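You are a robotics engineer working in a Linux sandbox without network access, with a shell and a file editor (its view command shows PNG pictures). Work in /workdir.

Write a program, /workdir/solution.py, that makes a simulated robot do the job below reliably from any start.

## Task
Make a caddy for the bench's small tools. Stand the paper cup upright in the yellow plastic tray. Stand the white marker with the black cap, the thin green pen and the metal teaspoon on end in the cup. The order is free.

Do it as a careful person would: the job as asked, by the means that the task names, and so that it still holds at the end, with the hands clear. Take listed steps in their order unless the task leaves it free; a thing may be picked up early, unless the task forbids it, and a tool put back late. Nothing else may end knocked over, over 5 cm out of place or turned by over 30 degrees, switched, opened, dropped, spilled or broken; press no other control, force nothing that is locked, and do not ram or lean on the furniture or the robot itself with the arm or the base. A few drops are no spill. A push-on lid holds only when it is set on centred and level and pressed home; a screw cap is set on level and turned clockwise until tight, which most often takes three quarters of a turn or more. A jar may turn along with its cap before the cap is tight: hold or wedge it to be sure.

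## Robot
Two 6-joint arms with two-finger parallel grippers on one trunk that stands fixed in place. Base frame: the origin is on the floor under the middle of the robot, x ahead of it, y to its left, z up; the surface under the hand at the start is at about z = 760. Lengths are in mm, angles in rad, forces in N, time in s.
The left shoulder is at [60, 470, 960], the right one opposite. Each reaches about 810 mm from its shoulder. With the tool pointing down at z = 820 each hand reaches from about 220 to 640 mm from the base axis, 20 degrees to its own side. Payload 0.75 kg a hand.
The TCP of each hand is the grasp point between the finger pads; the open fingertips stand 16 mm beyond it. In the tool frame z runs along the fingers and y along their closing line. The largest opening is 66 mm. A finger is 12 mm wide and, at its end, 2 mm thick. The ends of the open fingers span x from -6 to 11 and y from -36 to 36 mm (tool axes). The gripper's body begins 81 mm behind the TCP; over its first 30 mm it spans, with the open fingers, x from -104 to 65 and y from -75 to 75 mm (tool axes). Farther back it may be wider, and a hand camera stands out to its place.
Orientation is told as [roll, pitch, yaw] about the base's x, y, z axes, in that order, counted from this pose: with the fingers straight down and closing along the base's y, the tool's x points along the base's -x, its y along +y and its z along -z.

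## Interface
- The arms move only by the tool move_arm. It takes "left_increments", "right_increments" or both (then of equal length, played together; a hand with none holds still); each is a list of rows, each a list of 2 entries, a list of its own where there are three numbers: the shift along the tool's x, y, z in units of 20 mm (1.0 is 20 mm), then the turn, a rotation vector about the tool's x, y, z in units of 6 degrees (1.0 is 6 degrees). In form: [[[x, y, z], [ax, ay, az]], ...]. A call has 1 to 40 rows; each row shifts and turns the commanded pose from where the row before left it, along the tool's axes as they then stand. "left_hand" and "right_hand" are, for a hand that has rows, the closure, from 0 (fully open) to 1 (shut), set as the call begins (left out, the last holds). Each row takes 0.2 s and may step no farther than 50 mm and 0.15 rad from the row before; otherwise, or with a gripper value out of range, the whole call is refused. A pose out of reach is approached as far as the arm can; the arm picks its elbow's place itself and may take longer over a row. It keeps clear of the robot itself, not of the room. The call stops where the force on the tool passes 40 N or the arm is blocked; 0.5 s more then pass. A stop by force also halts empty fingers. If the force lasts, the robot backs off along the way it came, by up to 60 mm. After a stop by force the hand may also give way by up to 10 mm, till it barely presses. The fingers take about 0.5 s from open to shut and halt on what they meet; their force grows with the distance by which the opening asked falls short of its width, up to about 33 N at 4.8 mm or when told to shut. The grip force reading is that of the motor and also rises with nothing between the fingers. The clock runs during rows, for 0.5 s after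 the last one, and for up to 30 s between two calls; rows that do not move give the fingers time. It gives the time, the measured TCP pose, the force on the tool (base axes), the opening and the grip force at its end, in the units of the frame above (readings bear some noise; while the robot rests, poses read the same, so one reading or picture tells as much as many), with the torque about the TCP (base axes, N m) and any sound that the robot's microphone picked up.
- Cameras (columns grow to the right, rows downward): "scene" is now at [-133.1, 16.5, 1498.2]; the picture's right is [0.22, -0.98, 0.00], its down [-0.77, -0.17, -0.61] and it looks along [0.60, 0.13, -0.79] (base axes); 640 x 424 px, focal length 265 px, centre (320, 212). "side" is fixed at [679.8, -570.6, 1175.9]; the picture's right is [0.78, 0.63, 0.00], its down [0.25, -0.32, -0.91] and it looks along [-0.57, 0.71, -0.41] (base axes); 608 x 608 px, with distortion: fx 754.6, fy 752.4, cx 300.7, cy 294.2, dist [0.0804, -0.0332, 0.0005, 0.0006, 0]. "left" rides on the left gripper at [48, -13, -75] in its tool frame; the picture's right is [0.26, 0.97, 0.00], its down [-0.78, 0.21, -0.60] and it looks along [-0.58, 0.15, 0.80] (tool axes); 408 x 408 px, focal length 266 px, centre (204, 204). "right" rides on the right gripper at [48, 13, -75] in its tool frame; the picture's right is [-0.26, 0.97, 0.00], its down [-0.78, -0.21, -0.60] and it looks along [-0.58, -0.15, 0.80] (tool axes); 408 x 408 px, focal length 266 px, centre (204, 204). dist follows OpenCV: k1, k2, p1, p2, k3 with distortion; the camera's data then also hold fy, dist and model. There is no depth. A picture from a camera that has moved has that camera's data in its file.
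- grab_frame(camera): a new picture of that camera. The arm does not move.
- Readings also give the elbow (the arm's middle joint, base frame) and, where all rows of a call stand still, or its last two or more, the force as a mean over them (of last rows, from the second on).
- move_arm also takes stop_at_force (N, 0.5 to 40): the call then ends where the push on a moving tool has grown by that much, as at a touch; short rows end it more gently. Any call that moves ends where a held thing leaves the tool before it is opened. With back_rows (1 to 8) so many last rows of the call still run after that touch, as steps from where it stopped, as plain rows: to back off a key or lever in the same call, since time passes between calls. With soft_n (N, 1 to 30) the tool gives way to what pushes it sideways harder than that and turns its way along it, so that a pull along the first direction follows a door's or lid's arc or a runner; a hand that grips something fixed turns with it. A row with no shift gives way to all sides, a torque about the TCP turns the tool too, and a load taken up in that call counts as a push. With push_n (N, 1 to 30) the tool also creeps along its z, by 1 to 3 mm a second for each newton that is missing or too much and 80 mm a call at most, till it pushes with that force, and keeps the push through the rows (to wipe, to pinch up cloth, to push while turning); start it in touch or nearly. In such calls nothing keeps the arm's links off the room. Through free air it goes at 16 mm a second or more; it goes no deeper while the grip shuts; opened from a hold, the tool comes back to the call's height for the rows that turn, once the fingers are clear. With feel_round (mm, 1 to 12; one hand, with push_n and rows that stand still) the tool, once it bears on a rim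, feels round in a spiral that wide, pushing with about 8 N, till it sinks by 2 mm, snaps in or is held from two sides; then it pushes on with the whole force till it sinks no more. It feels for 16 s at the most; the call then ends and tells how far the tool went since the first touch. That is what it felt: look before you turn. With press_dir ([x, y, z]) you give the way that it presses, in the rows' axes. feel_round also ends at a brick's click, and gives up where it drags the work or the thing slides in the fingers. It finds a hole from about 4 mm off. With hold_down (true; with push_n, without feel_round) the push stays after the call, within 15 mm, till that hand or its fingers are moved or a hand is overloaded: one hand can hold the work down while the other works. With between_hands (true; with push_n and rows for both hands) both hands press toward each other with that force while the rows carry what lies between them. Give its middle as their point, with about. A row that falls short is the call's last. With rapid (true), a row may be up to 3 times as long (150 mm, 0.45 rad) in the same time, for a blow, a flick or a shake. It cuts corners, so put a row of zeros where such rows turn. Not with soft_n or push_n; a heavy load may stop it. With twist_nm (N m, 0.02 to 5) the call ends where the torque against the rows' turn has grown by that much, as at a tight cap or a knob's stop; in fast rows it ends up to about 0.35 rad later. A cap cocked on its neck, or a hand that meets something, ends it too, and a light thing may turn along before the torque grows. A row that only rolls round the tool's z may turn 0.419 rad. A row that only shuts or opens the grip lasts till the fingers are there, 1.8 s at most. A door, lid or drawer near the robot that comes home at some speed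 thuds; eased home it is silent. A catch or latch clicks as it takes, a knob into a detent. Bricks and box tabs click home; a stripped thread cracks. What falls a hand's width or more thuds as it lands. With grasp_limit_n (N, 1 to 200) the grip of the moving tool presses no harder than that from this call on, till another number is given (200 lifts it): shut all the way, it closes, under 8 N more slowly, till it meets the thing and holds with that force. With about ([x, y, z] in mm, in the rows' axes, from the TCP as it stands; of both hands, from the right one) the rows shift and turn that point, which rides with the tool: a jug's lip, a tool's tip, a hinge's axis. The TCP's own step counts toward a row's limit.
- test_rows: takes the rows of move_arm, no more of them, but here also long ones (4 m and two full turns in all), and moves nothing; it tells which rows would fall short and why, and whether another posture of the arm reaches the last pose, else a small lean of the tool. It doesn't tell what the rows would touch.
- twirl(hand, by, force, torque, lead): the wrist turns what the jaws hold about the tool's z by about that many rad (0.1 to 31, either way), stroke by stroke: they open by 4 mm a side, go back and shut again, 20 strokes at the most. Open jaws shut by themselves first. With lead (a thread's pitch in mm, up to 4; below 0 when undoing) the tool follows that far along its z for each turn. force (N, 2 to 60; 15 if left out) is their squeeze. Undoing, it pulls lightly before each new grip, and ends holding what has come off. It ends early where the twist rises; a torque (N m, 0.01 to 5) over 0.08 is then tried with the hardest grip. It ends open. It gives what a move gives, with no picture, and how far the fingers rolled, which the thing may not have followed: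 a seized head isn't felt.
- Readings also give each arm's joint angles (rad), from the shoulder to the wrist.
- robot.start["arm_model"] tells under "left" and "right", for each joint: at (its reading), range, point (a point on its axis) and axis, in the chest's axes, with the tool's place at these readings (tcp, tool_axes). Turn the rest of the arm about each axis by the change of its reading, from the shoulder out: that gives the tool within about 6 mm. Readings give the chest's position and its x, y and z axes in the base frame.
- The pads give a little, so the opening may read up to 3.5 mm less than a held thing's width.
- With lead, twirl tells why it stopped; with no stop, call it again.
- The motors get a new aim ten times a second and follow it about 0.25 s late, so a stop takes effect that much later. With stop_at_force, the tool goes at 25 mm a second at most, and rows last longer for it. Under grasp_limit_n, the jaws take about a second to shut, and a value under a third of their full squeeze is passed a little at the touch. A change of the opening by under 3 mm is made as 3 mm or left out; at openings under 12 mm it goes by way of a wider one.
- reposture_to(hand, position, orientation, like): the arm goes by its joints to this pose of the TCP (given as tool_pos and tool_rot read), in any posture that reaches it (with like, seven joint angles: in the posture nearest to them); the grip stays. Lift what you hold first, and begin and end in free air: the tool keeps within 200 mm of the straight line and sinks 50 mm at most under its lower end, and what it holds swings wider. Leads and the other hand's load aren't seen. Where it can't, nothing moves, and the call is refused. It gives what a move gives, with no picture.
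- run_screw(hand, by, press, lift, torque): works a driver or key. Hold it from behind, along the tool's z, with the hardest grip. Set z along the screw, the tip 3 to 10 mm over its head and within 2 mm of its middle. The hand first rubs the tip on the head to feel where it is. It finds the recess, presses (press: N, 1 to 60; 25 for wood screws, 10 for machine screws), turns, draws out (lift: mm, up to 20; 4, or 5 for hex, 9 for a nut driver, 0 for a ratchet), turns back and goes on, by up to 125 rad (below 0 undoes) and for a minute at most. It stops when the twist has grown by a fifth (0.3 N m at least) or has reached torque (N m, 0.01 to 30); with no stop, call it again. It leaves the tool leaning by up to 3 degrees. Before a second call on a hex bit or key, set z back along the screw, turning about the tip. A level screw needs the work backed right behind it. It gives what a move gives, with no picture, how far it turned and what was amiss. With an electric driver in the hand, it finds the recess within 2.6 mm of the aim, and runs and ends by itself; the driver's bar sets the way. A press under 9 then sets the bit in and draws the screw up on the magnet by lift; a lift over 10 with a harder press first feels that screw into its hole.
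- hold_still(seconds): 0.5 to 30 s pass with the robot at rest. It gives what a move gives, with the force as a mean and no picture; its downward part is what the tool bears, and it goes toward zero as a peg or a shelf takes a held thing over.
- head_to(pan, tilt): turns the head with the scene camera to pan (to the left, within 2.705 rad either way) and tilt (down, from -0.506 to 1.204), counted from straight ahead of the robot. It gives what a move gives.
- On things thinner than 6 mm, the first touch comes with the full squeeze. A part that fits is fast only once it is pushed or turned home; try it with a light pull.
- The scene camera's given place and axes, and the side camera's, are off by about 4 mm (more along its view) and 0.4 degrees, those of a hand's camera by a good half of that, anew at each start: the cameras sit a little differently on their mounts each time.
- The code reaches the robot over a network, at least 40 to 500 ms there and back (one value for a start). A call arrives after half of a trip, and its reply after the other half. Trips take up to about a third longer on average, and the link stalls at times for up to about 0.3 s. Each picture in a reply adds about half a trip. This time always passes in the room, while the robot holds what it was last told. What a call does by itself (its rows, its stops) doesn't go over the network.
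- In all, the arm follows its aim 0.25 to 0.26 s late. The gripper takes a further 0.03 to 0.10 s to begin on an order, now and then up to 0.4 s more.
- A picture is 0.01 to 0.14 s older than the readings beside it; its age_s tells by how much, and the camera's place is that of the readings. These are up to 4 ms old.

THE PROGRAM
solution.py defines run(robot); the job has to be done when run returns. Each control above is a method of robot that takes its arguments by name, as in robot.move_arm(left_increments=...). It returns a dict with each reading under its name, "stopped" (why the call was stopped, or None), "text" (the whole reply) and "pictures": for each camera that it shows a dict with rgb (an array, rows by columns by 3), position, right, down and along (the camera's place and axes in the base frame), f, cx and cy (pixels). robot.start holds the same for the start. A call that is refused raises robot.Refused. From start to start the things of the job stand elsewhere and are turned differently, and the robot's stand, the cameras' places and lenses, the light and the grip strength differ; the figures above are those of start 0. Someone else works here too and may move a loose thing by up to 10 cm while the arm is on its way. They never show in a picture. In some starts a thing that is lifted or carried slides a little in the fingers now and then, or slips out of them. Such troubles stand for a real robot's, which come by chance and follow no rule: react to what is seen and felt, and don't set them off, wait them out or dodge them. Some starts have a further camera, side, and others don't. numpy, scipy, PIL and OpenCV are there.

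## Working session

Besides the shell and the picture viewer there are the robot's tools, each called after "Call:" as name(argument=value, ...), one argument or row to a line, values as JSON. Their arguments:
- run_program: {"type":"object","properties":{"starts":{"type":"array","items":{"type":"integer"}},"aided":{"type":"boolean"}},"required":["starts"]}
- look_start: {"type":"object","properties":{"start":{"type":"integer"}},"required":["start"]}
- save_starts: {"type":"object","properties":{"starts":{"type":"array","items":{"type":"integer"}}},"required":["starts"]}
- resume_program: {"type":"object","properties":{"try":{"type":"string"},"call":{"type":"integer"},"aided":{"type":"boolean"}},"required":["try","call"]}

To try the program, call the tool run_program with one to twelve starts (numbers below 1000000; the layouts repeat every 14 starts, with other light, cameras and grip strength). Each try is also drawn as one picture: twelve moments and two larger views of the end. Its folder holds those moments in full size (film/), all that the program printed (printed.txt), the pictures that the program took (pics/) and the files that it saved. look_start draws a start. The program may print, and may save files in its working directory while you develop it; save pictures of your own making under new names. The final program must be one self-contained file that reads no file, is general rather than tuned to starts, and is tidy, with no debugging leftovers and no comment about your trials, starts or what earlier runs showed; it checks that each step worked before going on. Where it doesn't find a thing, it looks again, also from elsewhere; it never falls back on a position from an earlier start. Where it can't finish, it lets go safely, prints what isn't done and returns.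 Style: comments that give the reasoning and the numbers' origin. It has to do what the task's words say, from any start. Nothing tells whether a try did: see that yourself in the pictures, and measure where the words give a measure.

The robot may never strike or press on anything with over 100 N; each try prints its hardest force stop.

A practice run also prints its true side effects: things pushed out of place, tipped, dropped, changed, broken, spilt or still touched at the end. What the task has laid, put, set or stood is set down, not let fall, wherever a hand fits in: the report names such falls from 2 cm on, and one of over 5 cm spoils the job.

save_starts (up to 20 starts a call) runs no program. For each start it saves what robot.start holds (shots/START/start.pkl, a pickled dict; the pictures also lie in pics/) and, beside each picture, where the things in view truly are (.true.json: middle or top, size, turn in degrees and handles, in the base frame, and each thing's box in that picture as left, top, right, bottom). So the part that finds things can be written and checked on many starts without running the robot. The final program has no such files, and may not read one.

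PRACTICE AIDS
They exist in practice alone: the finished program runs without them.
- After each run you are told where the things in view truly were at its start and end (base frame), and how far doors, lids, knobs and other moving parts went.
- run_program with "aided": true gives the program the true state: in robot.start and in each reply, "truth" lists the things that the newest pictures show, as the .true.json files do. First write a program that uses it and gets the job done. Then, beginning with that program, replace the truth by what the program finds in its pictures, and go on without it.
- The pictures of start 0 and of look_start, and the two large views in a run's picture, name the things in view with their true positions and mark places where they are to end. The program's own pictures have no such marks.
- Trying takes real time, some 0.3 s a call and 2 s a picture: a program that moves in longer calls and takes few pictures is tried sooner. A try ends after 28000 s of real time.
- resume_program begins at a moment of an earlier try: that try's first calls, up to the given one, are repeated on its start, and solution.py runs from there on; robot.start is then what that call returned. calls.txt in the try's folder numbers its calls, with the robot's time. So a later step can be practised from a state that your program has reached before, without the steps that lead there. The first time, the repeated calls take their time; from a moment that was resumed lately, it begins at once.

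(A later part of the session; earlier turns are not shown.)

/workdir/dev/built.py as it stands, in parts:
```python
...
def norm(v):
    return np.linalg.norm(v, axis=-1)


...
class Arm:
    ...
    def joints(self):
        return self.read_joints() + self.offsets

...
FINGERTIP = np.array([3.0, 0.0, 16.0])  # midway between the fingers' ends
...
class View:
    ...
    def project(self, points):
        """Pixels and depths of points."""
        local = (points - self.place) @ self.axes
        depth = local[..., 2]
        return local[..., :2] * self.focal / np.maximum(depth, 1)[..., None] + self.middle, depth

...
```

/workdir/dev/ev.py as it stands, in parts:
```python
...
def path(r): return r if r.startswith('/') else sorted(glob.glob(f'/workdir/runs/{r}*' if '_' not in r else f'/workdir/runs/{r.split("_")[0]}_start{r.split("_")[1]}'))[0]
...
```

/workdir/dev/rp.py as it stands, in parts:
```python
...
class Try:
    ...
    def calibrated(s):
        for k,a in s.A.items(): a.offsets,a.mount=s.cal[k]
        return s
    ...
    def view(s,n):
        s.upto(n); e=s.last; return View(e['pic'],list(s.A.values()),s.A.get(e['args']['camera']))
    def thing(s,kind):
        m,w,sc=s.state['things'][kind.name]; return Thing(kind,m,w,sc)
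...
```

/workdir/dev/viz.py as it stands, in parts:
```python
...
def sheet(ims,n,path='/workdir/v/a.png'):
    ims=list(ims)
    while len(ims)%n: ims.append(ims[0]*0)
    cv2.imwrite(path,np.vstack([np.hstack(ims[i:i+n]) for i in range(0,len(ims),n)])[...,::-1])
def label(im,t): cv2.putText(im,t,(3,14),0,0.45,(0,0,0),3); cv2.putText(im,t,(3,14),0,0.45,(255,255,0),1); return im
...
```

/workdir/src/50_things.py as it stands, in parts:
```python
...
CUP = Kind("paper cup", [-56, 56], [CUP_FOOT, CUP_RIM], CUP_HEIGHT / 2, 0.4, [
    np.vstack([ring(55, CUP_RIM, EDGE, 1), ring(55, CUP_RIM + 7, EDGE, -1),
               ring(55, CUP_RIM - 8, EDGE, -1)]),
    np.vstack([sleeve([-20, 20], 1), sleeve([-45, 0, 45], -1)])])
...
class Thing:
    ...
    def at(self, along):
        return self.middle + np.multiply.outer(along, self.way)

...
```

View /workdir/runs/010_start1/film.png

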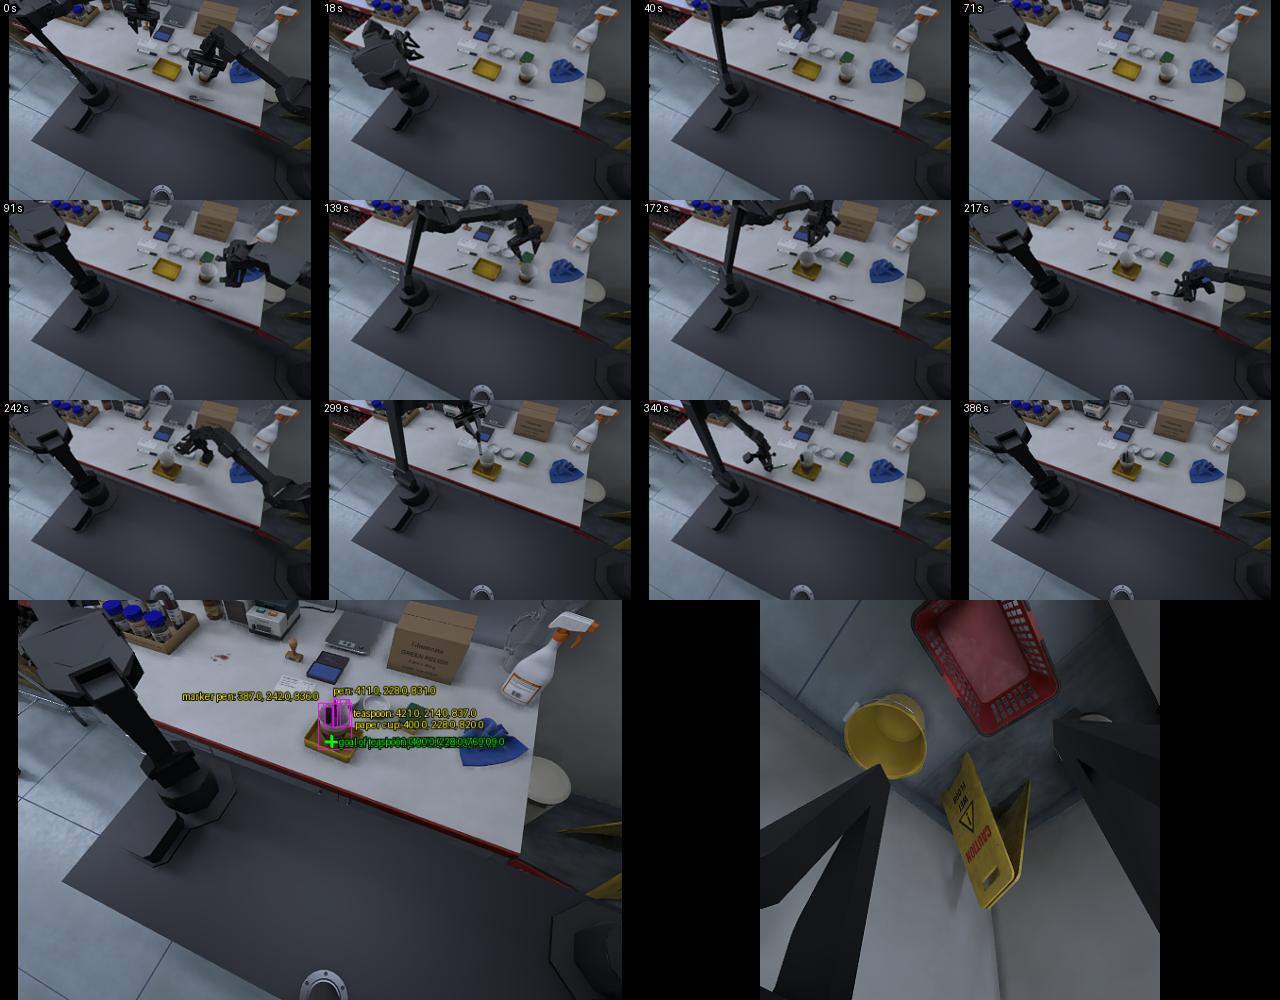

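```bash
cd /workdir/dev; cat > /tmp/a.py <<'E'
import sys; sys.path.insert(0,'/workdir/dev')
from rp import *
ims=[]
for r in('010_1','010_2'):
    t=Try(r).calibrated(); on=0; N=[]
    for e in t.ev:
        if e.get('tag','').startswith('inspect'): on=e['type']=='in'
        if on and e.get('pic'): N.append(e['n'])
    for n in N[-6:]:
        v=t.view(n); c=t.thing(CUP); px,d=v.project(c.at(56)); s=150/(62*v.focal/d)
        im=np.clip(cv2.warpAffine(v.rgb,np.array([[s,0,150-s*px[0]],[0,s,150-s*px[1]]]),(300,300),flags=cv2.INTER_CUBIC)*1.3,0,255).astype(np.uint8)
        ims.append(label(im,f'{r} {n} d{d:.0f}'))
sheet(ims,6)
E
python /tmp/a.py
```

```text
(no output)
```

View /workdir/v/a.png

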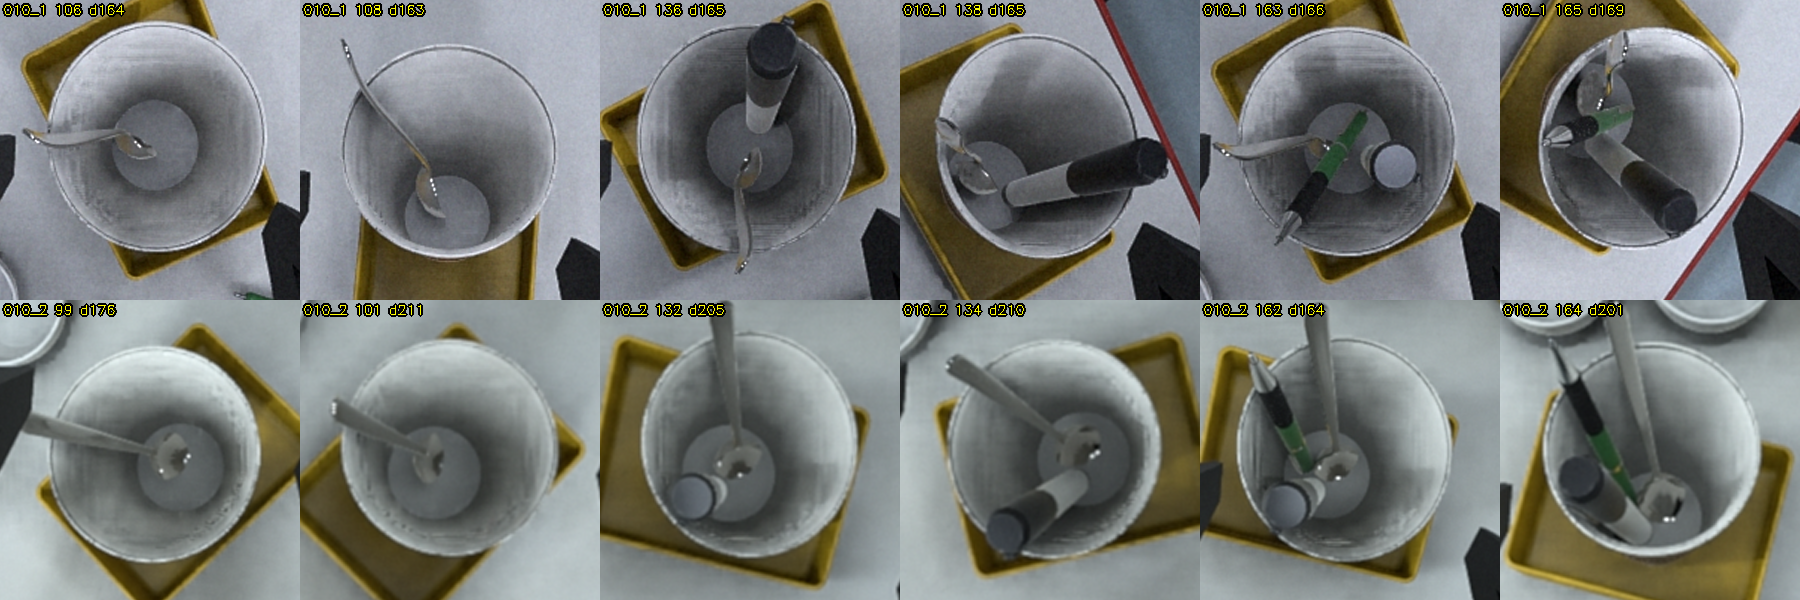

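Call:
run_program(
  starts=[3,4,5,6,7,8,10,13],
  aided=true,
)

```text
start 3: the program ran to its end; ended at 298 s after 125 calls; force stops 1, the hardest at 40 N; side effects: none; picture: runs/011_start3/film.png
truly, at the start (base frame, mm): paper cup middle [433.0, -62.0, 816.0], turned -100.0 degrees; tester tray top [391.0, 161.0, 764.0], turned -111.0 degrees; marker pen middle [468.0, 424.0, 769.0], turned -145.0 degrees; paper cup top [433.0, -62.0, 765.0], turned -100.0 degrees; pen middle [349.0, 411.0, 765.0], turned -120.0 degrees; teaspoon middle [353.0, -11.0, 767.0], turned 89.0 degrees; tray for opened packs middle [391.0, 161.0, 777.0], turned -111.0 degrees; sponge middle [570.0, 30.0, 776.0]; microfibre cloth middle [579.0, -199.0, 773.0], its own corners [[589.0, -130.0, 763.0], [658.0, -226.0, 774.0], [585.0, -313.0, 778.0], [465.0, -152.0, 763.0]], 56% lying open; tasting dish middle [570.0, 150.0, 775.0], turned -90.0 degrees; stock card middle [570.0, 440.0, 760.0], turned -87.0 degrees; tasting dish middle [570.0, 250.0, 775.0], turned -90.0 degrees; ink pad middle [700.0, 370.0, 768.0], turned -90.0 degrees; rubber stamp middle [700.0, 505.0, 799.0], turned -90.0 degrees
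truly, at the end (base frame, mm): paper cup middle [397.0, 166.0, 820.0], turned 16.0 degrees; tester tray top [391.0, 161.0, 764.0], turned -111.0 degrees; marker pen middle [458.0, 389.0, 770.0], turned -150.0 degrees; paper cup top [397.0, 166.0, 769.0], turned 16.0 degrees; pen middle [389.0, 156.0, 830.0], turned -149.0 degrees; teaspoon middle [353.0, -11.0, 767.0], turned 89.0 degrees
truly, parts that move: relish carton front flap turns from 0 (shut) to 150 (open) degrees: -0 at the start, -0 to -0 on the way, -0 at the end; relish carton back flap turns from 0 (shut) to 150 (open) degrees: -0 at the start, -0 to -0 on the way, -0 at the end; right stock cupboard door turns from 0 (shut) to 108 (open) degrees: 0 at the start, 0 to 0 on the way, 0 at the end; left stock cupboard door turns from 0 (shut) to 108 (open) degrees: 0 at the start, 0 to 0 on the way, 0 at the end
the right arm stopped: stopped in row 3 (right hand): the force on the tool passed its limit at 40 N (the readings are from after the stop); the commanded pose is now the measured one
the left arm stopped: stopped in row 5 (left hand): the held thing left the tool; the commanded pose is now the measured one
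cpu 23

start 4: the program ran to its end; ended at 364 s after 161 calls; force stops 0; side effects: none; picture: runs/011_start4/film.png
truly, at the start (base frame, mm): paper cup middle [399.0, -114.0, 816.0], turned 162.0 degrees; tester tray top [360.0, 42.0, 764.0], turned -89.0 degrees; marker pen middle [414.0, 191.0, 769.0], turned -72.0 degrees; paper cup top [399.0, -114.0, 765.0], turned 162.0 degrees; pen middle [326.0, 297.0, 765.0], turned -175.0 degrees; teaspoon middle [320.0, -212.0, 767.0], turned 9.0 degrees; tray for opened packs middle [360.0, 42.0, 777.0], turned -89.0 degrees; sponge middle [520.0, -120.0, 776.0]; tasting dish middle [520.0, 0.0, 775.0], turned -90.0 degrees; microfibre cloth middle [529.0, -349.0, 773.0], its own corners [[539.0, -280.0, 763.0], [608.0, -376.0, 774.0], [535.0, -463.0, 778.0], [415.0, -302.0, 763.0]], 56% lying open; tasting dish middle [520.0, 100.0, 775.0], turned -90.0 degrees; stock card middle [520.0, 290.0, 760.0], turned -87.0 degrees
truly, at the end (base frame, mm): paper cup middle [362.0, 41.0, 820.0], turned 74.0 degrees; tester tray top [360.0, 42.0, 764.0], turned -89.0 degrees; marker pen middle [379.0, 46.0, 836.0], turned -6.0 degrees; paper cup top [362.0, 41.0, 769.0], turned 74.0 degrees; pen middle [338.0, 43.0, 837.0], turned 16.0 degrees; teaspoon middle [356.0, 55.0, 832.0], turned -86.0 degrees; mint dip lid middle [537.0, 842.0, 858.0], turned -58.0 degrees; mint dip jar middle [537.0, 842.0, 814.0], turned -58.0 degrees
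truly, parts that move: power switch slides from 0 (shut) to 10 (open) mm: 10 at the start, 10 to 10 on the way, 10 at the end; clear key slides from 0 (shut) to 3 (open) mm: -0 at the start, -0 to -0 on the way, -0 at the end; print key slides from 0 (shut) to 3 (open) mm: -0 at the start, -0 to -0 on the way, -0 at the end; label printer hood turns from 0 (shut) to 100 (open) degrees: -0 at the start, -0 to -0 on the way, -0 at the end; relish carton front flap turns from 0 (shut) to 150 (open) degrees: -0 at the start, -0 to -0 on the way, -0 at the end; relish carton back flap turns from 0 (shut) to 150 (open) degrees: -0 at the start, -0 to -0 on the way, -0 at the end; check scale tare button slides from 0 (shut) to 2 (open) mm: -0 at the start, -0 to -0 on the way, -0 at the end; right stock cupboard door turns from 0 (shut) to 108 (open) degrees: 0 at the start, 0 to 0 on the way, 0 at the end
cpu 34

start 5: the program ran to its end; ended at 352 s after 146 calls; force stops 0; side effects: none; picture: runs/011_start5/film.png
truly, at the start (base frame, mm): paper cup middle [426.0, 26.0, 816.0], turned 7.0 degrees; tester tray top [401.0, 179.0, 764.0], turned 78.0 degrees; marker pen middle [451.0, 326.0, 769.0], turned -2.0 degrees; paper cup top [426.0, 26.0, 765.0], turned 7.0 degrees; pen middle [319.0, 455.0, 765.0], turned 139.0 degrees; teaspoon middle [295.0, -56.0, 767.0], turned 101.0 degrees; stock card middle [570.0, 440.0, 760.0], turned -87.0 degrees; tasting dish middle [570.0, 250.0, 775.0], turned -90.0 degrees; tray for opened packs middle [401.0, 179.0, 777.0], turned 78.0 degrees; ink pad middle [700.0, 370.0, 768.0], turned -90.0 degrees; rubber stamp middle [700.0, 505.0, 799.0], turned -90.0 degrees; tasting dish middle [570.0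, 150.0, 775.0], turned -90.0 degrees; sponge middle [570.0, 30.0, 776.0]; microfibre cloth middle [579.0, -199.0, 773.0], its own corners [[589.0, -130.0, 763.0], [658.0, -226.0, 774.0], [585.0, -313.0, 778.0], [465.0, -152.0, 763.0]], 56% lying open
truly, at the end (base frame, mm): paper cup middle [402.0, 179.0, 820.0], turned 113.0 degrees; tester tray top [401.0, 179.0, 764.0], turned 78.0 degrees; marker pen middle [403.0, 158.0, 836.0], turned 92.0 degrees; paper cup top [402.0, 179.0, 769.0], turned 113.0 degrees; pen middle [387.0, 162.0, 835.0], turned 89.0 degrees; teaspoon middle [295.0, -56.0, 767.0], turned 100.0 degrees
truly, parts that move: relish carton front flap turns from 0 (shut) to 150 (open) degrees: -0 at the start, -0 to -0 on the way, -0 at the end; relish carton left flap turns from 0 (shut) to 150 (open) degrees: -0 at the start, -0 to -0 on the way, -0 at the end; clear key slides from 0 (shut) to 3 (open) mm: -0 at the start, -0 to -0 on the way, -0 at the end; print key slides from 0 (shut) to 3 (open) mm: -0 at the start, -0 to -0 on the way, -0 at the end; label printer hood turns from 0 (shut) to 100 (open) degrees: -0 at the start, -0 to -0 on the way, -0 at the end; spray bottle trigger turns from 0 (shut) to 20 (open) degrees: -0 at the start, -0 to -0 on the way, -0 at the end; relish carton right flap turns from 0 (shut) to 150 (open) degrees: -0 at the start, -0 to -0 on the way, -0 at the end; right stock cupboard door turns from 0 (shut) to 108 (open) degrees: 0 at the start, 0 to 0 on the way, 0 at the end
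the teaspoon is not in the hand
cpu 27

start 6: the program ran to its end; ended at 280 s after 126 calls; force stops 1, the hardest at 52 N; side effects: none; picture: runs/011_start6/film.png
truly, at the start (base frame, mm): paper cup middle [437.0, 69.0, 816.0], turned -82.0 degrees; tester tray top [430.0, 200.0, 764.0], turned -90.0 degrees; marker pen middle [418.0, 433.0, 769.0], turned -114.0 degrees; paper cup top [437.0, 69.0, 765.0], turned -82.0 degrees; pen middle [385.0, 288.0, 765.0], turned -174.0 degrees; teaspoon middle [313.0, -93.0, 767.0], turned -3.0 degrees; tray for opened packs middle [430.0, 200.0, 777.0], turned -90.0 degrees; tasting dish middle [570.0, 250.0, 775.0], turned -90.0 degrees; sponge middle [570.0, 30.0, 776.0]; stock card middle [570.0, 440.0, 760.0], turned -87.0 degrees; tasting dish middle [570.0, 150.0, 775.0], turned -90.0 degrees; microfibre cloth middle [579.0, -199.0, 773.0], its own corners [[589.0, -130.0, 763.0], [658.0, -226.0, 774.0], [585.0, -313.0, 778.0], [465.0, -152.0, 763.0]], 56% lying open; ink pad middle [700.0, 370.0, 768.0], turned -90.0 degrees; rubber stamp middle [700.0, 505.0, 799.0], turned -90.0 degrees
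truly, at the end (base frame, mm): paper cup middle [426.0, 202.0, 820.0], turned 10.0 degrees; tester tray top [430.0, 200.0, 764.0], turned -90.0 degrees; marker pen middle [434.0, 426.0, 770.0], turned -116.0 degrees; paper cup top [426.0, 202.0, 769.0], turned 10.0 degrees; pen middle [418.0, 178.0, 836.0], turned -141.0 degrees; teaspoon middle [347.0, -178.0, 767.0], turned -1.0 degrees
truly, parts that move: relish carton front flap turns from 0 (shut) to 150 (open) degrees: -0 at the start, -0 to -0 on the way, -0 at the end; clear key slides from 0 (shut) to 3 (open) mm: -0 at the start, -0 to -0 on the way, -0 at the end; print key slides from 0 (shut) to 3 (open) mm: -0 at the start, -0 to -0 on the way, -0 at the end; label printer hood turns from 0 (shut) to 100 (open) degrees: -0 at the start, -0 to -0 on the way, -0 at the end; relish carton back flap turns from 0 (shut) to 150 (open) degrees: -0 at the start, -0 to -0 on the way, -0 at the end; right stock cupboard door turns from 0 (shut) to 108 (open) degrees: 0 at the start, 0 to 0 on the way, 0 at the end; left stock cupboard door turns from 0 (shut) to 108 (open) degrees: 0 at the start, 0 to 0 on the way, 0 at the end
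the teaspoon is not in the hand
the left arm stopped: stopped in row 1 (left hand): the force on the tool passed its limit at 52 N (the readings are from after the stop); the commanded pose is now the measured one
cpu 23

start 7: the program ran to its end; ended at 385 s after 151 calls; force stops 0; side effects: none; picture: runs/011_start7/film.png
truly, at the start (base frame, mm): paper cup middle [351.0, 117.0, 816.0], turned 97.0 degrees; tester tray top [380.0, 250.0, 764.0], turned -90.0 degrees; marker pen middle [319.0, 468.0, 769.0], turned -4.0 degrees; paper cup top [351.0, 117.0, 765.0], turned 97.0 degrees; pen middle [353.0, 521.0, 765.0], turned 6.0 degrees; teaspoon middle [245.0, 82.0, 767.0], turned -115.0 degrees; sponge middle [520.0, 80.0, 776.0]; stock card middle [520.0, 490.0, 760.0], turned -87.0 degrees; tray for opened packs middle [380.0, 250.0, 777.0], turned -90.0 degrees; tasting dish middle [520.0, 300.0, 775.0], turned -90.0 degrees; tasting dish middle [520.0, 200.0, 775.0], turned -90.0 degrees; microfibre cloth middle [529.0, -149.0, 773.0], its own corners [[539.0, -80.0, 763.0], [608.0, -176.0, 774.0], [535.0, -263.0, 778.0], [415.0, -102.0, 763.0]], 56% lying open; ink pad middle [650.0, 420.0, 768.0], turned -90.0 degrees; rubber stamp middle [650.0, 555.0, 799.0], turned -90.0 degrees
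truly, at the end (base frame, mm): paper cup middle [378.0, 246.0, 820.0], turned 51.0 degrees; tester tray top [381.0, 250.0, 764.0], turned -90.0 degrees; marker pen middle [374.0, 222.0, 837.0], turned -72.0 degrees; paper cup top [378.0, 246.0, 769.0], turned 51.0 degrees; pen middle [394.0, 231.0, 836.0], turned -76.0 degrees; teaspoon middle [449.0, 311.0, 797.0], turned -105.0 degrees
truly, parts that move: clear key slides from 0 (shut) to 3 (open) mm: -0 at the start, -0 to -0 on the way, -0 at the end; print key slides from 0 (shut) to 3 (open) mm: -0 at the start, -0 to -0 on the way, -0 at the end; relish carton front flap turns from 0 (shut) to 150 (open) degrees: -0 at the start, -0 to -0 on the way, -0 at the end; relish carton back flap turns from 0 (shut) to 150 (open) degrees: -0 at the start, -0 to -0 on the way, -0 at the end; right stock cupboard door turns from 0 (shut) to 108 (open) degrees: 0 at the start, 0 to 0 on the way, 0 at the end; check scale tare button slides from 0 (shut) to 2 (open) mm: -0 at the start, -0 to -0 on the way, -0 at the end; left stock cupboard door turns from 0 (shut) to 108 (open) degrees: 0 at the start, 0 to 0 on the way, 0 at the end
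cpu 32

start 8: the program ran to its end; ended at 77 s after 30 calls; force stops 1, the hardest at 40 N; side effects: none; picture: runs/011_start8/film.png
truly, at the start (base frame, mm): paper cup middle [445.0, 16.0, 816.0], turned -92.0 degrees; tester tray top [415.0, 204.0, 764.0], turned 116.0 degrees; marker pen middle [455.0, 382.0, 769.0], turned -158.0 degrees; paper cup top [445.0, 16.0, 765.0], turned -92.0 degrees; pen middle [414.0, 316.0, 765.0], turned -177.0 degrees; teaspoon middle [310.0, 46.0, 767.0], turned 8.0 degrees; sponge middle [570.0, 30.0, 776.0]; tray for opened packs middle [415.0, 204.0, 777.0], turned 116.0 degrees; tasting dish middle [570.0, 150.0, 775.0], turned -90.0 degrees; stock card middle [570.0, 440.0, 760.0], turned -87.0 degrees; microfibre cloth middle [579.0, -199.0, 773.0], its own corners [[589.0, -130.0, 763.0], [658.0, -226.0, 774.0], [585.0, -313.0, 778.0], [465.0, -152.0, 763.0]], 56% lying open; tasting dish middle [570.0, 250.0, 775.0], turned -90.0 degrees; ink pad middle [700.0, 370.0, 768.0], turned -90.0 degrees; rubber stamp middle [700.0, 505.0, 799.0], turned -90.0 degrees
truly, at the end (base frame, mm): paper cup middle [445.0, 16.0, 816.0], turned -92.0 degrees; tester tray top [415.0, 204.0, 764.0], turned 116.0 degrees; marker pen middle [455.0, 382.0, 769.0], turned -158.0 degrees; paper cup top [445.0, 16.0, 765.0], turned -92.0 degrees; pen middle [414.0, 316.0, 765.0], turned -177.0 degrees; teaspoon middle [310.0, 46.0, 767.0], turned 8.0 degrees; tray for opened packs middle [415.0, 204.0, 777.0], turned 116.0 degrees; tasting dish middle [570.0, 250.0, 775.0], turned -90.0 degrees; tasting dish middle [570.0, 150.0, 775.0], turned -90.0 degrees; sponge middle [570.0, 30.0, 776.0];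 stock card middle [570.0, 440.0, 760.0], turned -87.0 degrees; ink pad middle [700.0, 370.0, 768.0], turned -90.0 degrees
truly, parts that move: clear key slides from 0 (shut) to 3 (open) mm: -0 at the start, -0 to -0 on the way, -0 at the end; print key slides from 0 (shut) to 3 (open) mm: -0 at the start, -0 to -0 on the way, -0 at the end; check scale tare button slides from 0 (shut) to 2 (open) mm: -0 at the start, -0 to -0 on the way, -0 at the end; relish carton front flap turns from 0 (shut) to 150 (open) degrees: -0 at the start, -0 to -0 on the way, -0 at the end
after the stop); the commanded pose is now the measured one

cpu 3

start 10: the program ran to its end; ended at 309 s after 146 calls; force stops 0; side effects: none; picture: runs/011_start10/film.png
truly, at the start (base frame, mm): paper cup middle [665.0, 493.0, 816.0], turned -125.0 degrees; tester tray top [587.0, 587.0, 764.0], turned -45.0 degrees; marker pen middle [529.0, 759.0, 769.0], turned -135.0 degrees; paper cup top [665.0, 493.0, 765.0], turned -125.0 degrees; pen middle [460.0, 627.0, 765.0], turned 85.0 degrees; teaspoon middle [675.0, 295.0, 767.0], turned -42.0 degrees; stock card middle [516.0, 856.0, 760.0], turned -42.0 degrees
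truly, at the end (base frame, mm): paper cup middle [585.0, 588.0, 820.0], turned -45.0 degrees; tester tray top [587.0, 587.0, 764.0], turned -45.0 degrees; marker pen middle [594.0, 567.0, 836.0], turned -83.0 degrees; paper cup top [585.0, 588.0, 769.0], turned -45.0 degrees; pen middle [568.0, 570.0, 836.0], turned -103.0 degrees; teaspoon middle [670.0, 303.0, 767.0], turned -46.0 degrees
truly, parts that move: relish carton front flap turns from 0 (shut) to 150 (open) degrees: -0 at the start, -0 to -0 on the way, -0 at the end; check scale tare button slides from 0 (shut) to 2 (open) mm: -0 at the start, -0 to -0 on the way, -0 at the end; right stock cupboard door turns from 0 (shut) to 108 (open) degrees: 0 at the start, 0 to 0 on the way, 0 at the end; clear key slides from 0 (shut) to 3 (open) mm: -0 at the start, -0 to -0 on the way, -0 at the end; left stock cupboard door turns from 0 (shut) to 108 (open) degrees: 0 at the start, 0 to 0 on the way, 0 at the end
the left arm stopped: stopped in row 8 (left hand): the held thing left the tool; the commanded pose is now the measured one
cpu 24

start 13: the program ran to its end; ended at 326 s after 156 calls; force stops 0; side effects: none; picture: runs/011_start13/film.png
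truly, at the start (base frame, mm): paper cup middle [441.0, -196.0, 816.0], turned 34.0 degrees; tester tray top [430.0, 0.0, 764.0], turned -90.0 degrees; marker pen middle [498.0, 182.0, 769.0], turned 90.0 degrees; paper cup top [441.0, -196.0, 765.0], turned 34.0 degrees; pen middle [312.0, 232.0, 765.0], turned 27.0 degrees; teaspoon middle [304.0, -67.0, 767.0], turned 81.0 degrees; tray for opened packs middle [430.0, 0.0, 777.0], turned -90.0 degrees; stock card middle [570.0, 240.0, 760.0], turned -87.0 degrees; tasting dish middle [570.0, 50.0, 775.0], turned -90.0 degrees; sponge middle [570.0, -170.0, 776.0]; tasting dish middle [570.0, -50.0, 775.0], turned -90.0 degrees; ink pad middle [700.0, 170.0, 768.0], turned -90.0 degrees; rubber stamp middle [700.0, 305.0, 799.0], turned -90.0 degrees; microfibre cloth middle [579.0, -399.0, 773.0], its own corners [[589.0, -330.0, 763.0], [658.0, -426.0, 774.0], [585.0, -513.0, 778.0], [465.0, -352.0, 763.0]], 56% lying open
truly, at the end (base frame, mm): paper cup middle [432.0, 1.0, 820.0], turned -80.0 degrees; tester tray top [430.0, 0.0, 764.0], turned -90.0 degrees; marker pen middle [434.0, -23.0, 836.0], turned 124.0 degrees; paper cup top [432.0, 1.0, 769.0], turned -80.0 degrees; pen middle [332.0, 238.0, 765.0], turned 29.0 degrees; teaspoon middle [459.0, -9.0, 838.0], turned 153.0 degrees
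truly, parts that move: relish carton front flap turns from 0 (shut) to 150 (open) degrees: -0 at the start, -0 to -0 on the way, -0 at the end; clear key slides from 0 (shut) to 3 (open) mm: -0 at the start, -0 to -0 on the way, -0 at the end; print key slides from 0 (shut) to 3 (open) mm: -0 at the start, -0 to -0 on the way, -0 at the end; power switch slides from 0 (shut) to 10 (open) mm: 10 at the start, 10 to 10 on the way, 10 at the end; label printer hood turns from 0 (shut) to 100 (open) degrees: -0 at the start, -0 to -0 on the way, -0 at the end; relish carton back flap turns from 0 (shut) to 150 (open) degrees: -0 at the start, -0 to -0 on the way, -0 at the end; right stock cupboard door turns from 0 (shut) to 108 (open) degrees: 0 at the start, 0 to 0 on the way, 0 at the end; left stock cupboard door turns from 0 (shut) to 108 (open) degrees: 0 at the start, 0 to 0 on the way, 0 at the end
the left arm stopped: stopped in row 8 (left hand): the held thing left the tool; the commanded pose is now the measured one
cpu 32
```

```bash
cd /workdir/dev; f(){ python ev.py "$@" | grep -v 'plan_\|inspect_cup\|take_stock' | cut -c1-190; }; echo == 3; f 011_3 62 102; echo == 5; f 011_5 62 90 -v; echo == 6; f 011_6 62 105; echo == 8; f 011_8 20 40 -v
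```

```text
== 3
64 l t174 (384,158,961) op 66.0 F0.0 
  >> stand_rod teaspoon
73 r t195 (357,142,935) op 66.0 F0.2 ['stops so far: 1, the hardest at 40 N', 'stopped in row 3 (right hand): the force on the tool passed its limit at 40 N (the readings are from after the 
   TROUBLE locate teaspoon right the right arm stopped: stopped in row 3 (right hand): the force on the tool passed its limit at 40 N (the readings are from after the stop); the commanded po
   TROUBLE stand_rod teaspoon the right arm stopped: stopped in row 3 (right hand): the force on the tool passed its limit at 40 N (the readings are from after the stop); the commanded pose 
  >> stand_rod marker
  << locate marker left marker (482,417,769) e(14,-7,0) t0 s0.66; 
  << check_from_above marker left (482,416,769) s0.53
85 l t230 (419,399,829) op 43.9 F0.0 
90 l t237 (423,405,775) op 19.0 F28.1 marker->(470,424,769) y-147 t0 
92 l t240 (421,399,829) op 19.0 F27.5 marker->(469,421,825) y-148 t0 
94 l t243 (432,372,909) op 0.0 F14.7 marker->(458,389,770) y-150 t36 ['stops so far: 1, the hardest at 40 N', 'stopped in row 5 (left hand): the held thing left the tool; the commanded pose 
   TROUBLE stand_rod marker the left arm stopped: stopped in row 5 (left hand): the held thing left the tool; the commanded pose is now the measured one
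  >> stand_rod pen
96 l t246 (354,422,870) op 65.6 F0.2 
  << locate pen left pen (363,407,765) e(14,-4,0) t0 s0.98; 
  << check_from_above pen left (364,403,765) s0.86
100 l t252 (321,371,833) op 35.7 F0.0 
== 5
62 l t174 (402,131,917) op 19.8 F0.1 
63 l t177 (414,194,958) op 19.8 F0.1 
64 l t179 (414,194,959) op 66.0 F0.2 
66 l t182 (435,196,953) op 66.0 F0.1 
  >> stand_rod teaspoon
68 l t187 (190,688,1027) op 66.0 F0.0 
69 r t196 (381,113,1030) op 66.0 F0.0 
70 r t198 (382,118,953) op 66.0 F0.0 
72 r t200 (344,121,986) op 66.0 F0.1 
74 r t209 (304,-32,880) op 66.0 F0.0 
75 r t211 (295,-64,870) op 66.0 F0.1 
  << locate teaspoon right teaspo (298,-51,767) e(3,5,0) t0 s0.63; 
77 r t213 (306,-118,830) op 66.0 F0.1 
  << check_from_above teaspoon right (299,-52,767) s0.64
79 r t215 (307,-118,830) op 35.0 F0.0 
80 r t217 (303,-117,780) op 35.0 F0.0 
81 r t218 (303,-116,778) op 35.0 F0.1 
82 r t220 (304,-114,776) op 35.0 F0.0 
83 r t222 (305,-112,777) op 0.0 F26.0 teaspo->(296,-55,767) y100 t5 
85 r t224 (305,-115,832) op 0.0 F25.7 teaspo->(295,-56,767) y100 t0 
   TROUBLE stand_rod teaspoon the teaspoon is not in the hand
  >> stand_rod marker
87 r t232 (173,-684,1029) op 0.0 F26.0 
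88 l t236 (418,193,957) op 66.0 F0.0 
90 l t240 (437,196,953) op 66.0 F0.1 
== 6
62 l t168 (421,156,876) op 2.5 F7.8 paper ->(426,202,821) y10 t1 
64 l t170 (421,156,875) op 19.4 F0.0 
67 l t178 (420,181,961) op 65.9 F0.0 
  >> stand_rod teaspoon
  << locate teaspoon left teaspo (309,-95,767) e(-4,-2,0) t0 s0.55; 
  << check_from_above teaspoon left (306,-95,767) s0.43
75 l t194 (256,-96,832) op 36.0 F0.1 teaspo->(347,-178,767) y-1 t13 
80 l t201 (253,-96,778) op 0.0 F23.1 
   TROUBLE stand_rod teaspoon the teaspoon is not in the hand
  >> stand_rod marker
85 l t212 (423,421,868) op 65.9 F0.1 
  << locate marker left marker (415,433,769) e(-3,0,0) t0 s0.71; 
  << check_from_above marker left (413,430,769) s0.64
89 l t216 (395,378,834) op 43.9 F0.1 
95 l t223 (397,378,778) op 22.3 F0.4 ['stops so far: 1, the hardest at 52 N', 'stopped in row 1 (left hand): the force on the tool passed its limit at 52 N (the readings are from after the s
   TROUBLE stand_rod marker the left arm stopped: stopped in row 1 (left hand): the force on the tool passed its limit at 52 N (the readings are from after the stop); the commanded pose is n
  >> stand_rod pen
96 l t228 (355,275,868) op 22.3 F0.1 marker->(434,426,770) y-116 t108 
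97 l t229 (355,276,867) op 65.9 F0.0 
  << locate pen left pen (383,286,765) e(-2,-2,0) t0 s0.95; 
  << check_from_above pen left (380,285,765) s0.79
101 l t234 (331,272,835) op 36.0 F0.0 
== 8
21 l t54 (454,45,996) op 66.0 F0.1 
23 l t63 (187,686,1032) op 66.0 F0.1 
24 r t69 (350,-105,1027) op 66.0 F0.0 
26 r t72 (421,55,983) op 66.0 F0.1 
28 r t75 (340,221,976) op 66.0 F0.0 
30 r t77 (340,220,980) op 66.0 F0.0 ['stops so far: 1, the hardest at 40 N', 'stopped in row 2 (right hand): the force on the tool passed its limit at 40 N (the readings are from after the s
   TROUBLE survey right the right arm stopped: stopped in row 2 (right hand): the force on the tool passed its limit at 40 N (the readings are from after the stop); the commanded pose is now
   TROUBLE get_bearings  the right arm stopped: stopped in row 2 (right hand): the force on the tool passed its limit at 40 N (the readings are from after the stop); the commanded pose is no
```

```bash
cd /workdir/dev; f(){ python ev.py "$@" | grep -v 'plan_\|inspect_cup\|take_stock' | cut -c1-190; }; echo == 7; f 011_7 62 92; echo == 10; f 011_10 45 80; echo == 13; f 011_13 130 160
```

```text
== 7
64 l t195 (399,242,963) op 65.9 F0.0 
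  >> stand_rod teaspoon
  << locate teaspoon left teaspo (246,82,767) e(1,0,0) t0 s0.57; 
  << check_from_above teaspoon left (246,87,767) s0.53
72 l t216 (265,132,830) op 36.3 F0.0 
78 l t227 (268,127,776) op 8.2 F28.2 teaspo->(248,80,767) y-115 t4 
80 l t230 (268,128,832) op 8.2 F27.6 teaspo->(247,81,812) y-115 t12 
82 l t236 (414,261,1040) op 8.2 F27.7 teaspo->(424,276,977) y56 t92 
83 l t237 (417,261,1041) op 8.2 F27.8 teaspo->(426,276,978) y51 t92 
86 l t244 (403,250,901) op 8.2 F28.3 paper ->(377,245,820) y52 t0 teaspo->(417,269,840) y27 t97 
88 l t246 (402,250,900) op 20.2 F0.1 teaspo->(449,311,797) y-105 t27 
92 l t254 (374,228,964) op 65.9 F0.1 
== 10
  << locate paper cup left paper  (665,493,816) e(0,0,0) t90 s0.62; 
  << check_from_above paper cup left (663,493,816) s0.70
49 l t130 (628,466,919) op 36.0 F0.0 
55 l t141 (633,471,871) op 3.6 F11.7 paper ->(668,495,817) y-123 t1 
57 l t144 (632,472,920) op 3.6 F11.7 paper ->(666,497,866) y-121 t1 
59 l t149 (601,545,919) op 3.6 F11.9 paper ->(585,585,866) y-45 t1 
61 l t151 (601,548,879) op 3.6 F11.1 paper ->(585,587,826) y-45 t1 
62 l t153 (602,547,874) op 3.6 F11.5 paper ->(586,587,821) y-45 t1 
64 l t156 (602,547,874) op 19.6 F0.1 
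67 l t164 (590,565,1008) op 65.8 F0.1 
  >> stand_rod teaspoon
  << locate teaspoon left teaspo (675,289,767) e(0,-6,0) t0 s0.69; 
  << check_from_above teaspoon left (676,288,767) s0.66
75 l t181 (633,330,828) op 36.1 F0.1 
== 13
130 l t281 (426,-41,1014) op 15.4 F32.5 marker->(432,-38,971) y104 t83 
133 l t286 (418,-21,883) op 15.4 F32.6 marker->(428,-18,837) y107 t83 
135 l t288 (418,-20,880) op 27.5 F0.0 marker->(429,-23,837) y108 t79 
136 l t290 (427,2,909) op 27.5 F0.0 marker->(434,-23,836) y124 t77 
139 l t296 (429,35,951) op 65.6 F0.0 
  >> stand_rod pen
  << locate pen left pen (313,226,765) e(1,-6,0) t0 s0.95; 
  << check_from_above pen left (313,229,765) s0.84
147 l t310 (363,259,828) op 35.4 F0.1 
153 l t318 (362,260,775) op 7.8 F32.9 
155 l t321 (363,260,829) op 0.0 F25.6 pen->(332,238,765) y29 t0 ['stopped in row 8 (left hand): the held thing left the tool; the commanded pose is now the measured one']
   TROUBLE stand_rod pen the left arm stopped: stopped in row 8 (left hand): the held thing left the tool; the commanded pose is now the measured one
```

```bash
cd /workdir/dev; cat > /tmp/b.py <<'E'
import sys; sys.path.insert(0,'/workdir/dev')
from rp import *
def show(r,lo,hi,side):
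    t=Try(r).calibrated(); a=t.A[side]; print('==',r)
    for e in t.ev:
        if lo<=e.get('n',-1)<=hi and 'left_tool_pos' in e['r']:
            a.reading=e['r']; p,R=a.pose; tip=p+R@FINGERTIP
            print(e['n'],e['args'].get(side+'_increments'),'tip',tip.round(1).tolist(),'q',a.joints.round(2).tolist(),'F',e['r'][side+'_contact_force'],e['r'][side+'_opening'])
show('011_3',69,73,'right'); show('011_8',26,30,'right'); show('011_5',79,85,'right'); show('011_6',89,95,'left')
E
python /tmp/b.py;  python ev.py 011_13 112 131 | grep -v plan_| cut -c1-150; python ev.py 011_10 76 84 | cut -c1-150
```

```text
== 011_3
69 39 tip [407.7, 141.7, 991.9] q [1.02, 0.86, 0.56, 0.11, 1.02, 2.86] F [-15.5, -26.9, -5.9] 66.0
71 7 tip [368.1, 165.2, 942.9] q [1.13, 0.95, 0.52, -0.06, 1.04, 2.36] F [2.1, 5.5, 4.4] 66.0
73 7 tip [366.5, 148.6, 922.5] q [1.1, 0.89, 0.67, 0.03, 1.0, 2.28] F [-15.4, -32.7, -5.4] 66.0
== 011_8
26 8 tip [419.8, 69.0, 974.4] q [0.8, 0.63, 1.13, 0.78, 0.86, 1.75] F [-17.7, -17.0, -3.1] 66.0
28 7 tip [343.1, 235.6, 969.7] q [1.18, 0.95, 0.62, 0.03, 0.58, 2.44] F [-12.6, -32.3, -3.1] 66.0
30 2 tip [344.2, 234.0, 973.0] q [1.18, 0.94, 0.63, 0.02, 0.58, 2.46] F [8.3, 22.4, 4.3] 66.0
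== 011_5
79 3 tip [310.1, -104.1, 816.9] q [0.87, 0.4, 1.85, 0.29, 0.75, 2.04] F [-9.8, -12.5, 2.1] 35.0
80 8 tip [307.8, -103.5, 766.4] q [0.87, 0.51, 1.87, 0.35, 0.63, 1.97] F [2.3, 1.6, 5.3] 35.0
81 2 tip [307.9, -102.8, 764.5] q [0.87, 0.51, 1.88, 0.36, 0.61, 1.97] F [3.8, 3.7, 5.0] 35.0
82 2 tip [308.9, -100.4, 763.4] q [0.88, 0.52, 1.87, 0.36, 0.61, 1.96] F [-8.0, -10.9, 5.1] 35.0
83 7 tip [309.7, -98.8, 764.1] q [0.87, 0.52, 1.87, 0.37, 0.6, 1.96] F [-4.1, -5.1, 4.1] 0.0
85 8 tip [308.6, -100.5, 819.6] q [0.87, 0.4, 1.84, 0.3, 0.76, 2.04] F [-1.1, -2.1, -9.6] 0.0
== 011_6
89 3 tip [391.2, 386.8, 816.8] q [-0.42, 0.23, 2.14, 0.37, 0.81, 1.33] F [-10.2, 5.9, 1.8] 43.9
90 8 tip [392.1, 387.2, 767.8] q [-0.42, 0.36, 2.16, 0.43, 0.67, 1.24] F [2.2, -3.2, 6.4] 43.9
91 2 tip [393.9, 387.5, 764.4] q [-0.41, 0.37, 2.16, 0.43, 0.65, 1.24] F [3.6, -3.5, 7.6] 43.9
92 2 tip [393.4, 388.2, 762.5] q [-0.41, 0.38, 2.16, 0.45, 0.65, 1.23] F [-3.6, 2.3, 6.7] 43.9
93 2 tip [393.4, 388.3, 760.9] q [-0.41, 0.38, 2.16, 0.45, 0.64, 1.23] F [-14.2, 8.3, 15.5] 44.6
94 2 tip [393.7, 388.3, 760.7] q [-0.41, 0.39, 2.16, 0.45, 0.64, 1.23] F [-16.6, 6.7, 22.4] 45.0
95 7 tip [393.6, 388.2, 760.9] q [-0.42, 0.38, 2.16, 0.45, 0.64, 1.23] F [0.6, -1.3, 3.0] 22.3
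  << locate marker left marker (462,229,769) e(2,-9,-1) t0 s0.80; 
  << check_from_above marker left (461,235,769) s0.74
115 l t260 (464,187,832) op 44.0 F0.0 
124 l t271 (466,185,780) op 15.7 F33.4 
126 l t274 (467,185,834) op 15.7 F32.8 marker->(462,238,823) y92 t37 
128 l t279 (430,-39,1012) op 15.4 F33.2 marker->(436,-36,968) y101 t83 
129 l t280 (428,-40,1012) op 15.4 F32.8 marker->(434,-37,969) y104 t83 
130 l t281 (426,-41,1014) op 15.4 F32.5 marker->(432,-38,971) y104 t83 
82 l t191 (636,328,777) op 8.1 F32.2 
84 l t194 (636,329,832) op 0.0 F24.9 teaspo->(670,303,767) y-46 t5 ['stopped in row 8 (left hand): the held thing left the tool; the commanded pose is
   TROUBLE stand_rod teaspoon the left arm stopped: stopped in row 8 (left hand): the held thing left the tool; the commanded pose is now the measured
  >> stand_rod marker
  << plan_rod marker cost 10.5 left op 44
```

```bash
cd /workdir/dev; cat > /tmp/a.py <<'E'
import sys; sys.path.insert(0,'/workdir/dev')
from rp import *
ims=[]
for r,N in(('011_5',(78,84)),('011_6',(88,)),('011_7',(79,81,85))):
    t=Try(r).calibrated()
    for n in N:
        v=t.view(n); ims.append(label(np.clip(v.rgb*1.3,0,255).astype(np.uint8),f'{r} {n}'))
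for r in('011_7','010_1','011_10','011_13'):
    t=Try(r).calibrated()
    N=[e['n'] for e in t.ev if e.get('pic') and e['args']['camera']=='scene'][1::2]
    for n in N[:2 if r in('011_10','010_1') else 1]:
        v=t.view(n); c=t.thing(CUP); px,d=v.project(c.at(130)); s=3.4
        im=np.clip(cv2.warpAffine(v.rgb,np.array([[s,0,204-s*px[0]],[0,s,204-s*px[1]]]),(408,408),flags=cv2.INTER_CUBIC)*1.3,0,255).astype(np.uint8)
        ims.append(label(im,f'{r} {n}'))
sheet(ims,4)
E
python /tmp/a.py
```

```text
(no output)
```

View /workdir/v/a.png

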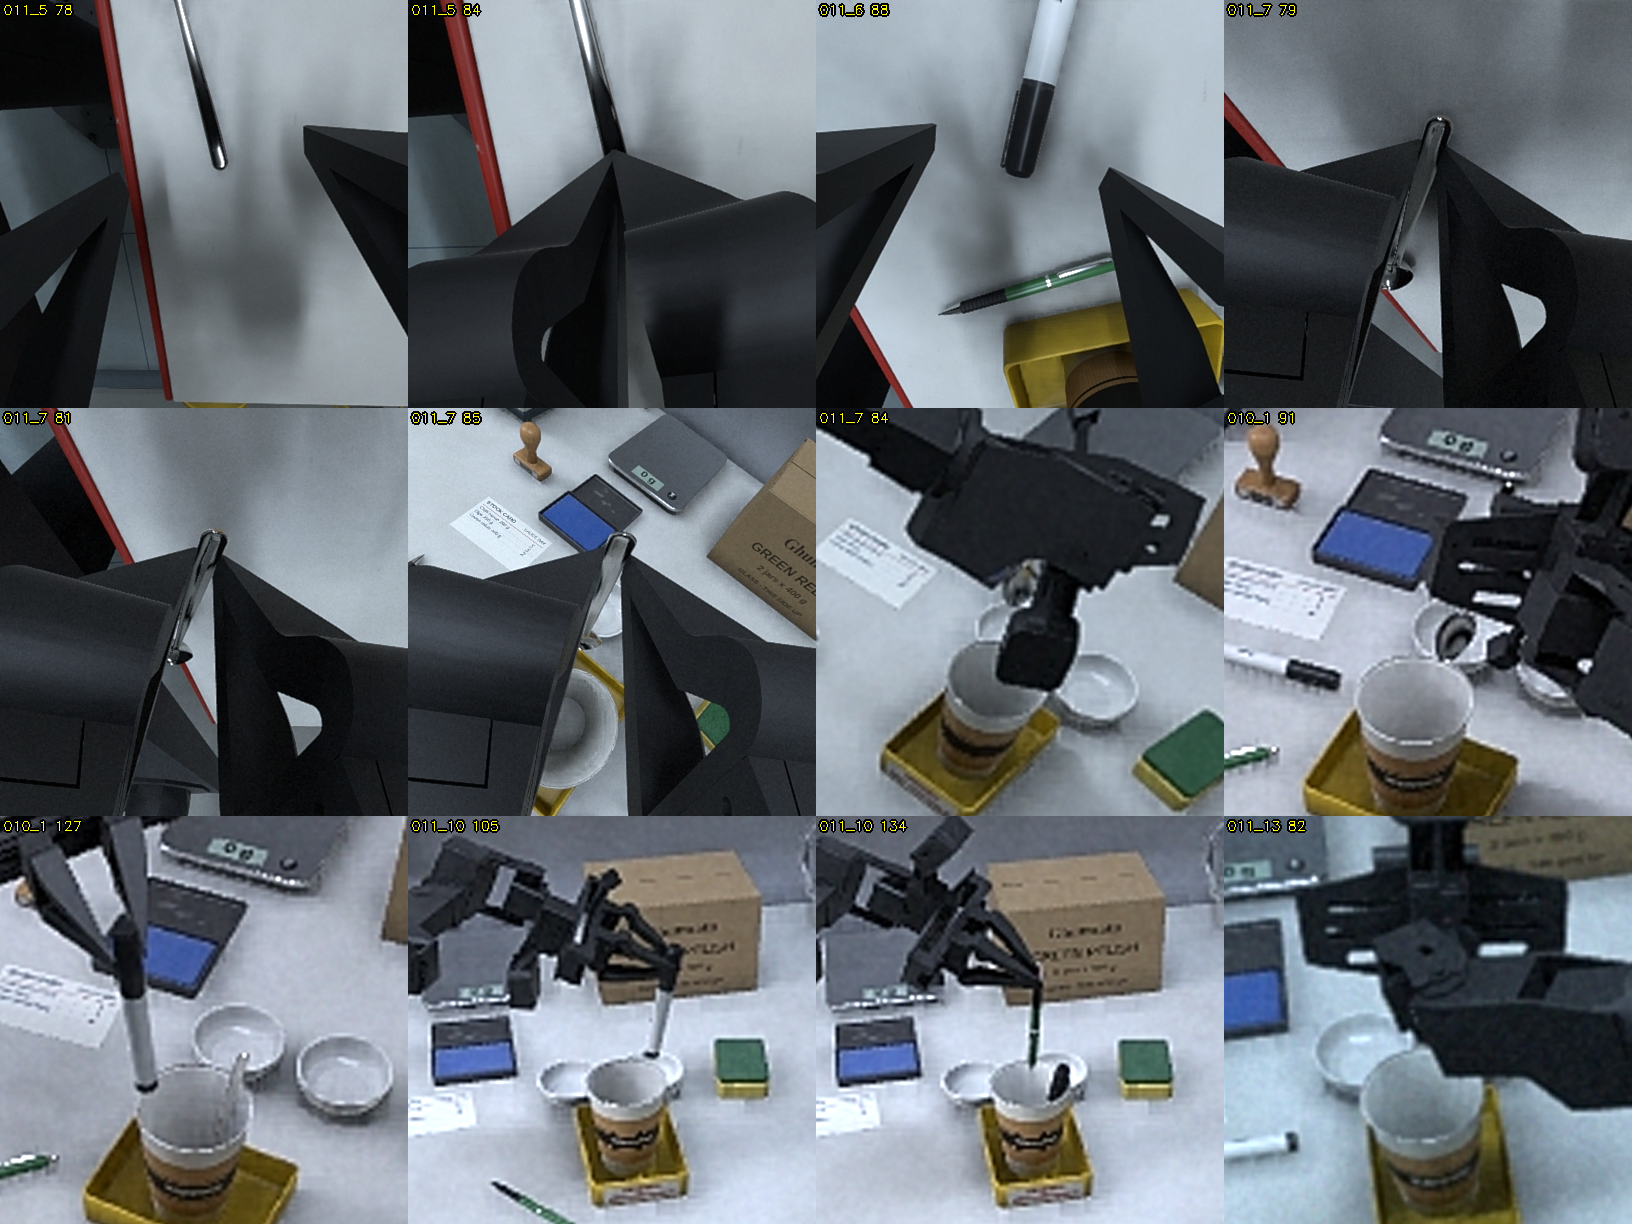

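```bash
cd /workdir/dev; cat > /tmp/b.py <<'E'
import sys; sys.path.insert(0,'/workdir/dev')
from rp import *
bins=[0.3,0.55,0.7,0.85,1.0,1.15,1.3,1.6,2.0,2.8]
print(bins)
for r in sorted(glob.glob('/workdir/runs/01[01]_*')):
    t=Try(r)
    for side,a in t.A.items():
        X=[]
        for e in t.ev:
            if side+'_increments' in e.get('args',{}) and side+'_hand' not in e['args']:
                X.append((e['r'][side+'_joint angles'][3],norm(np.array(e['r'][side+'_contact_force']))))
        X=np.array(X); d=np.digitize(X[:,0],bins)
        print(r[-10:],side[0],*[f"{X[d==k,1].max():3.0f}" if (d==k).any() else '  -' for k in range(1,len(bins))])
print(a.upper_arm,a.forearm,a.hand,a.crook)
E
python /tmp/b.py
```

```text
[0.3, 0.55, 0.7, 0.85, 1.0, 1.15, 1.3, 1.6, 2.0, 2.8]
010_start1 l  10   -   -  11  24  19  20  16  19
010_start1 r  34  35  30  30   -  19  20  19  15
010_start2 l  29  22  30  14  25  25  20   -  14
010_start2 r  34  34  26  29  27  21  21  18  12
11_start10 l  12   -   6  26  29  21  23  14  14
11_start10 r   9  37  33   -   -  23  19   -  11
11_start13 l  29  20  24  22  27  23  22  17  15
11_start13 r  34  35  33  27  26  25  22  16  14
011_start3 l   3   -  21  23  23  21  19  18  19
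011_start3 r  23  37   -   -  25   -  21  19  15
011_start4 l  36   -   -  32  24  24  21  19  17
011_start4 r  11  30  31  32  14   -  20  15  21
011_start5 l  25   -  32   -  22  23  20  17  20
011_start5 r  30  26  33  27   -  23  22  20  14
011_start6 l  29  30   -   -   -  25  22  14  29
011_start6 r  38  18   -   -   -  24   -  19  13
011_start7 l  34   -   -   -   -   3  22  18  20
011_start7 r  34   -  27   -  10  23   -  20  15
011_start8 l  17   -  31   -  24   -  18  19  14
011_start8 r   -  35   -   -  25   -   -  12  15
305.87062624580346 300.019032729592 199.82464812930363 0.19585349899735993
```

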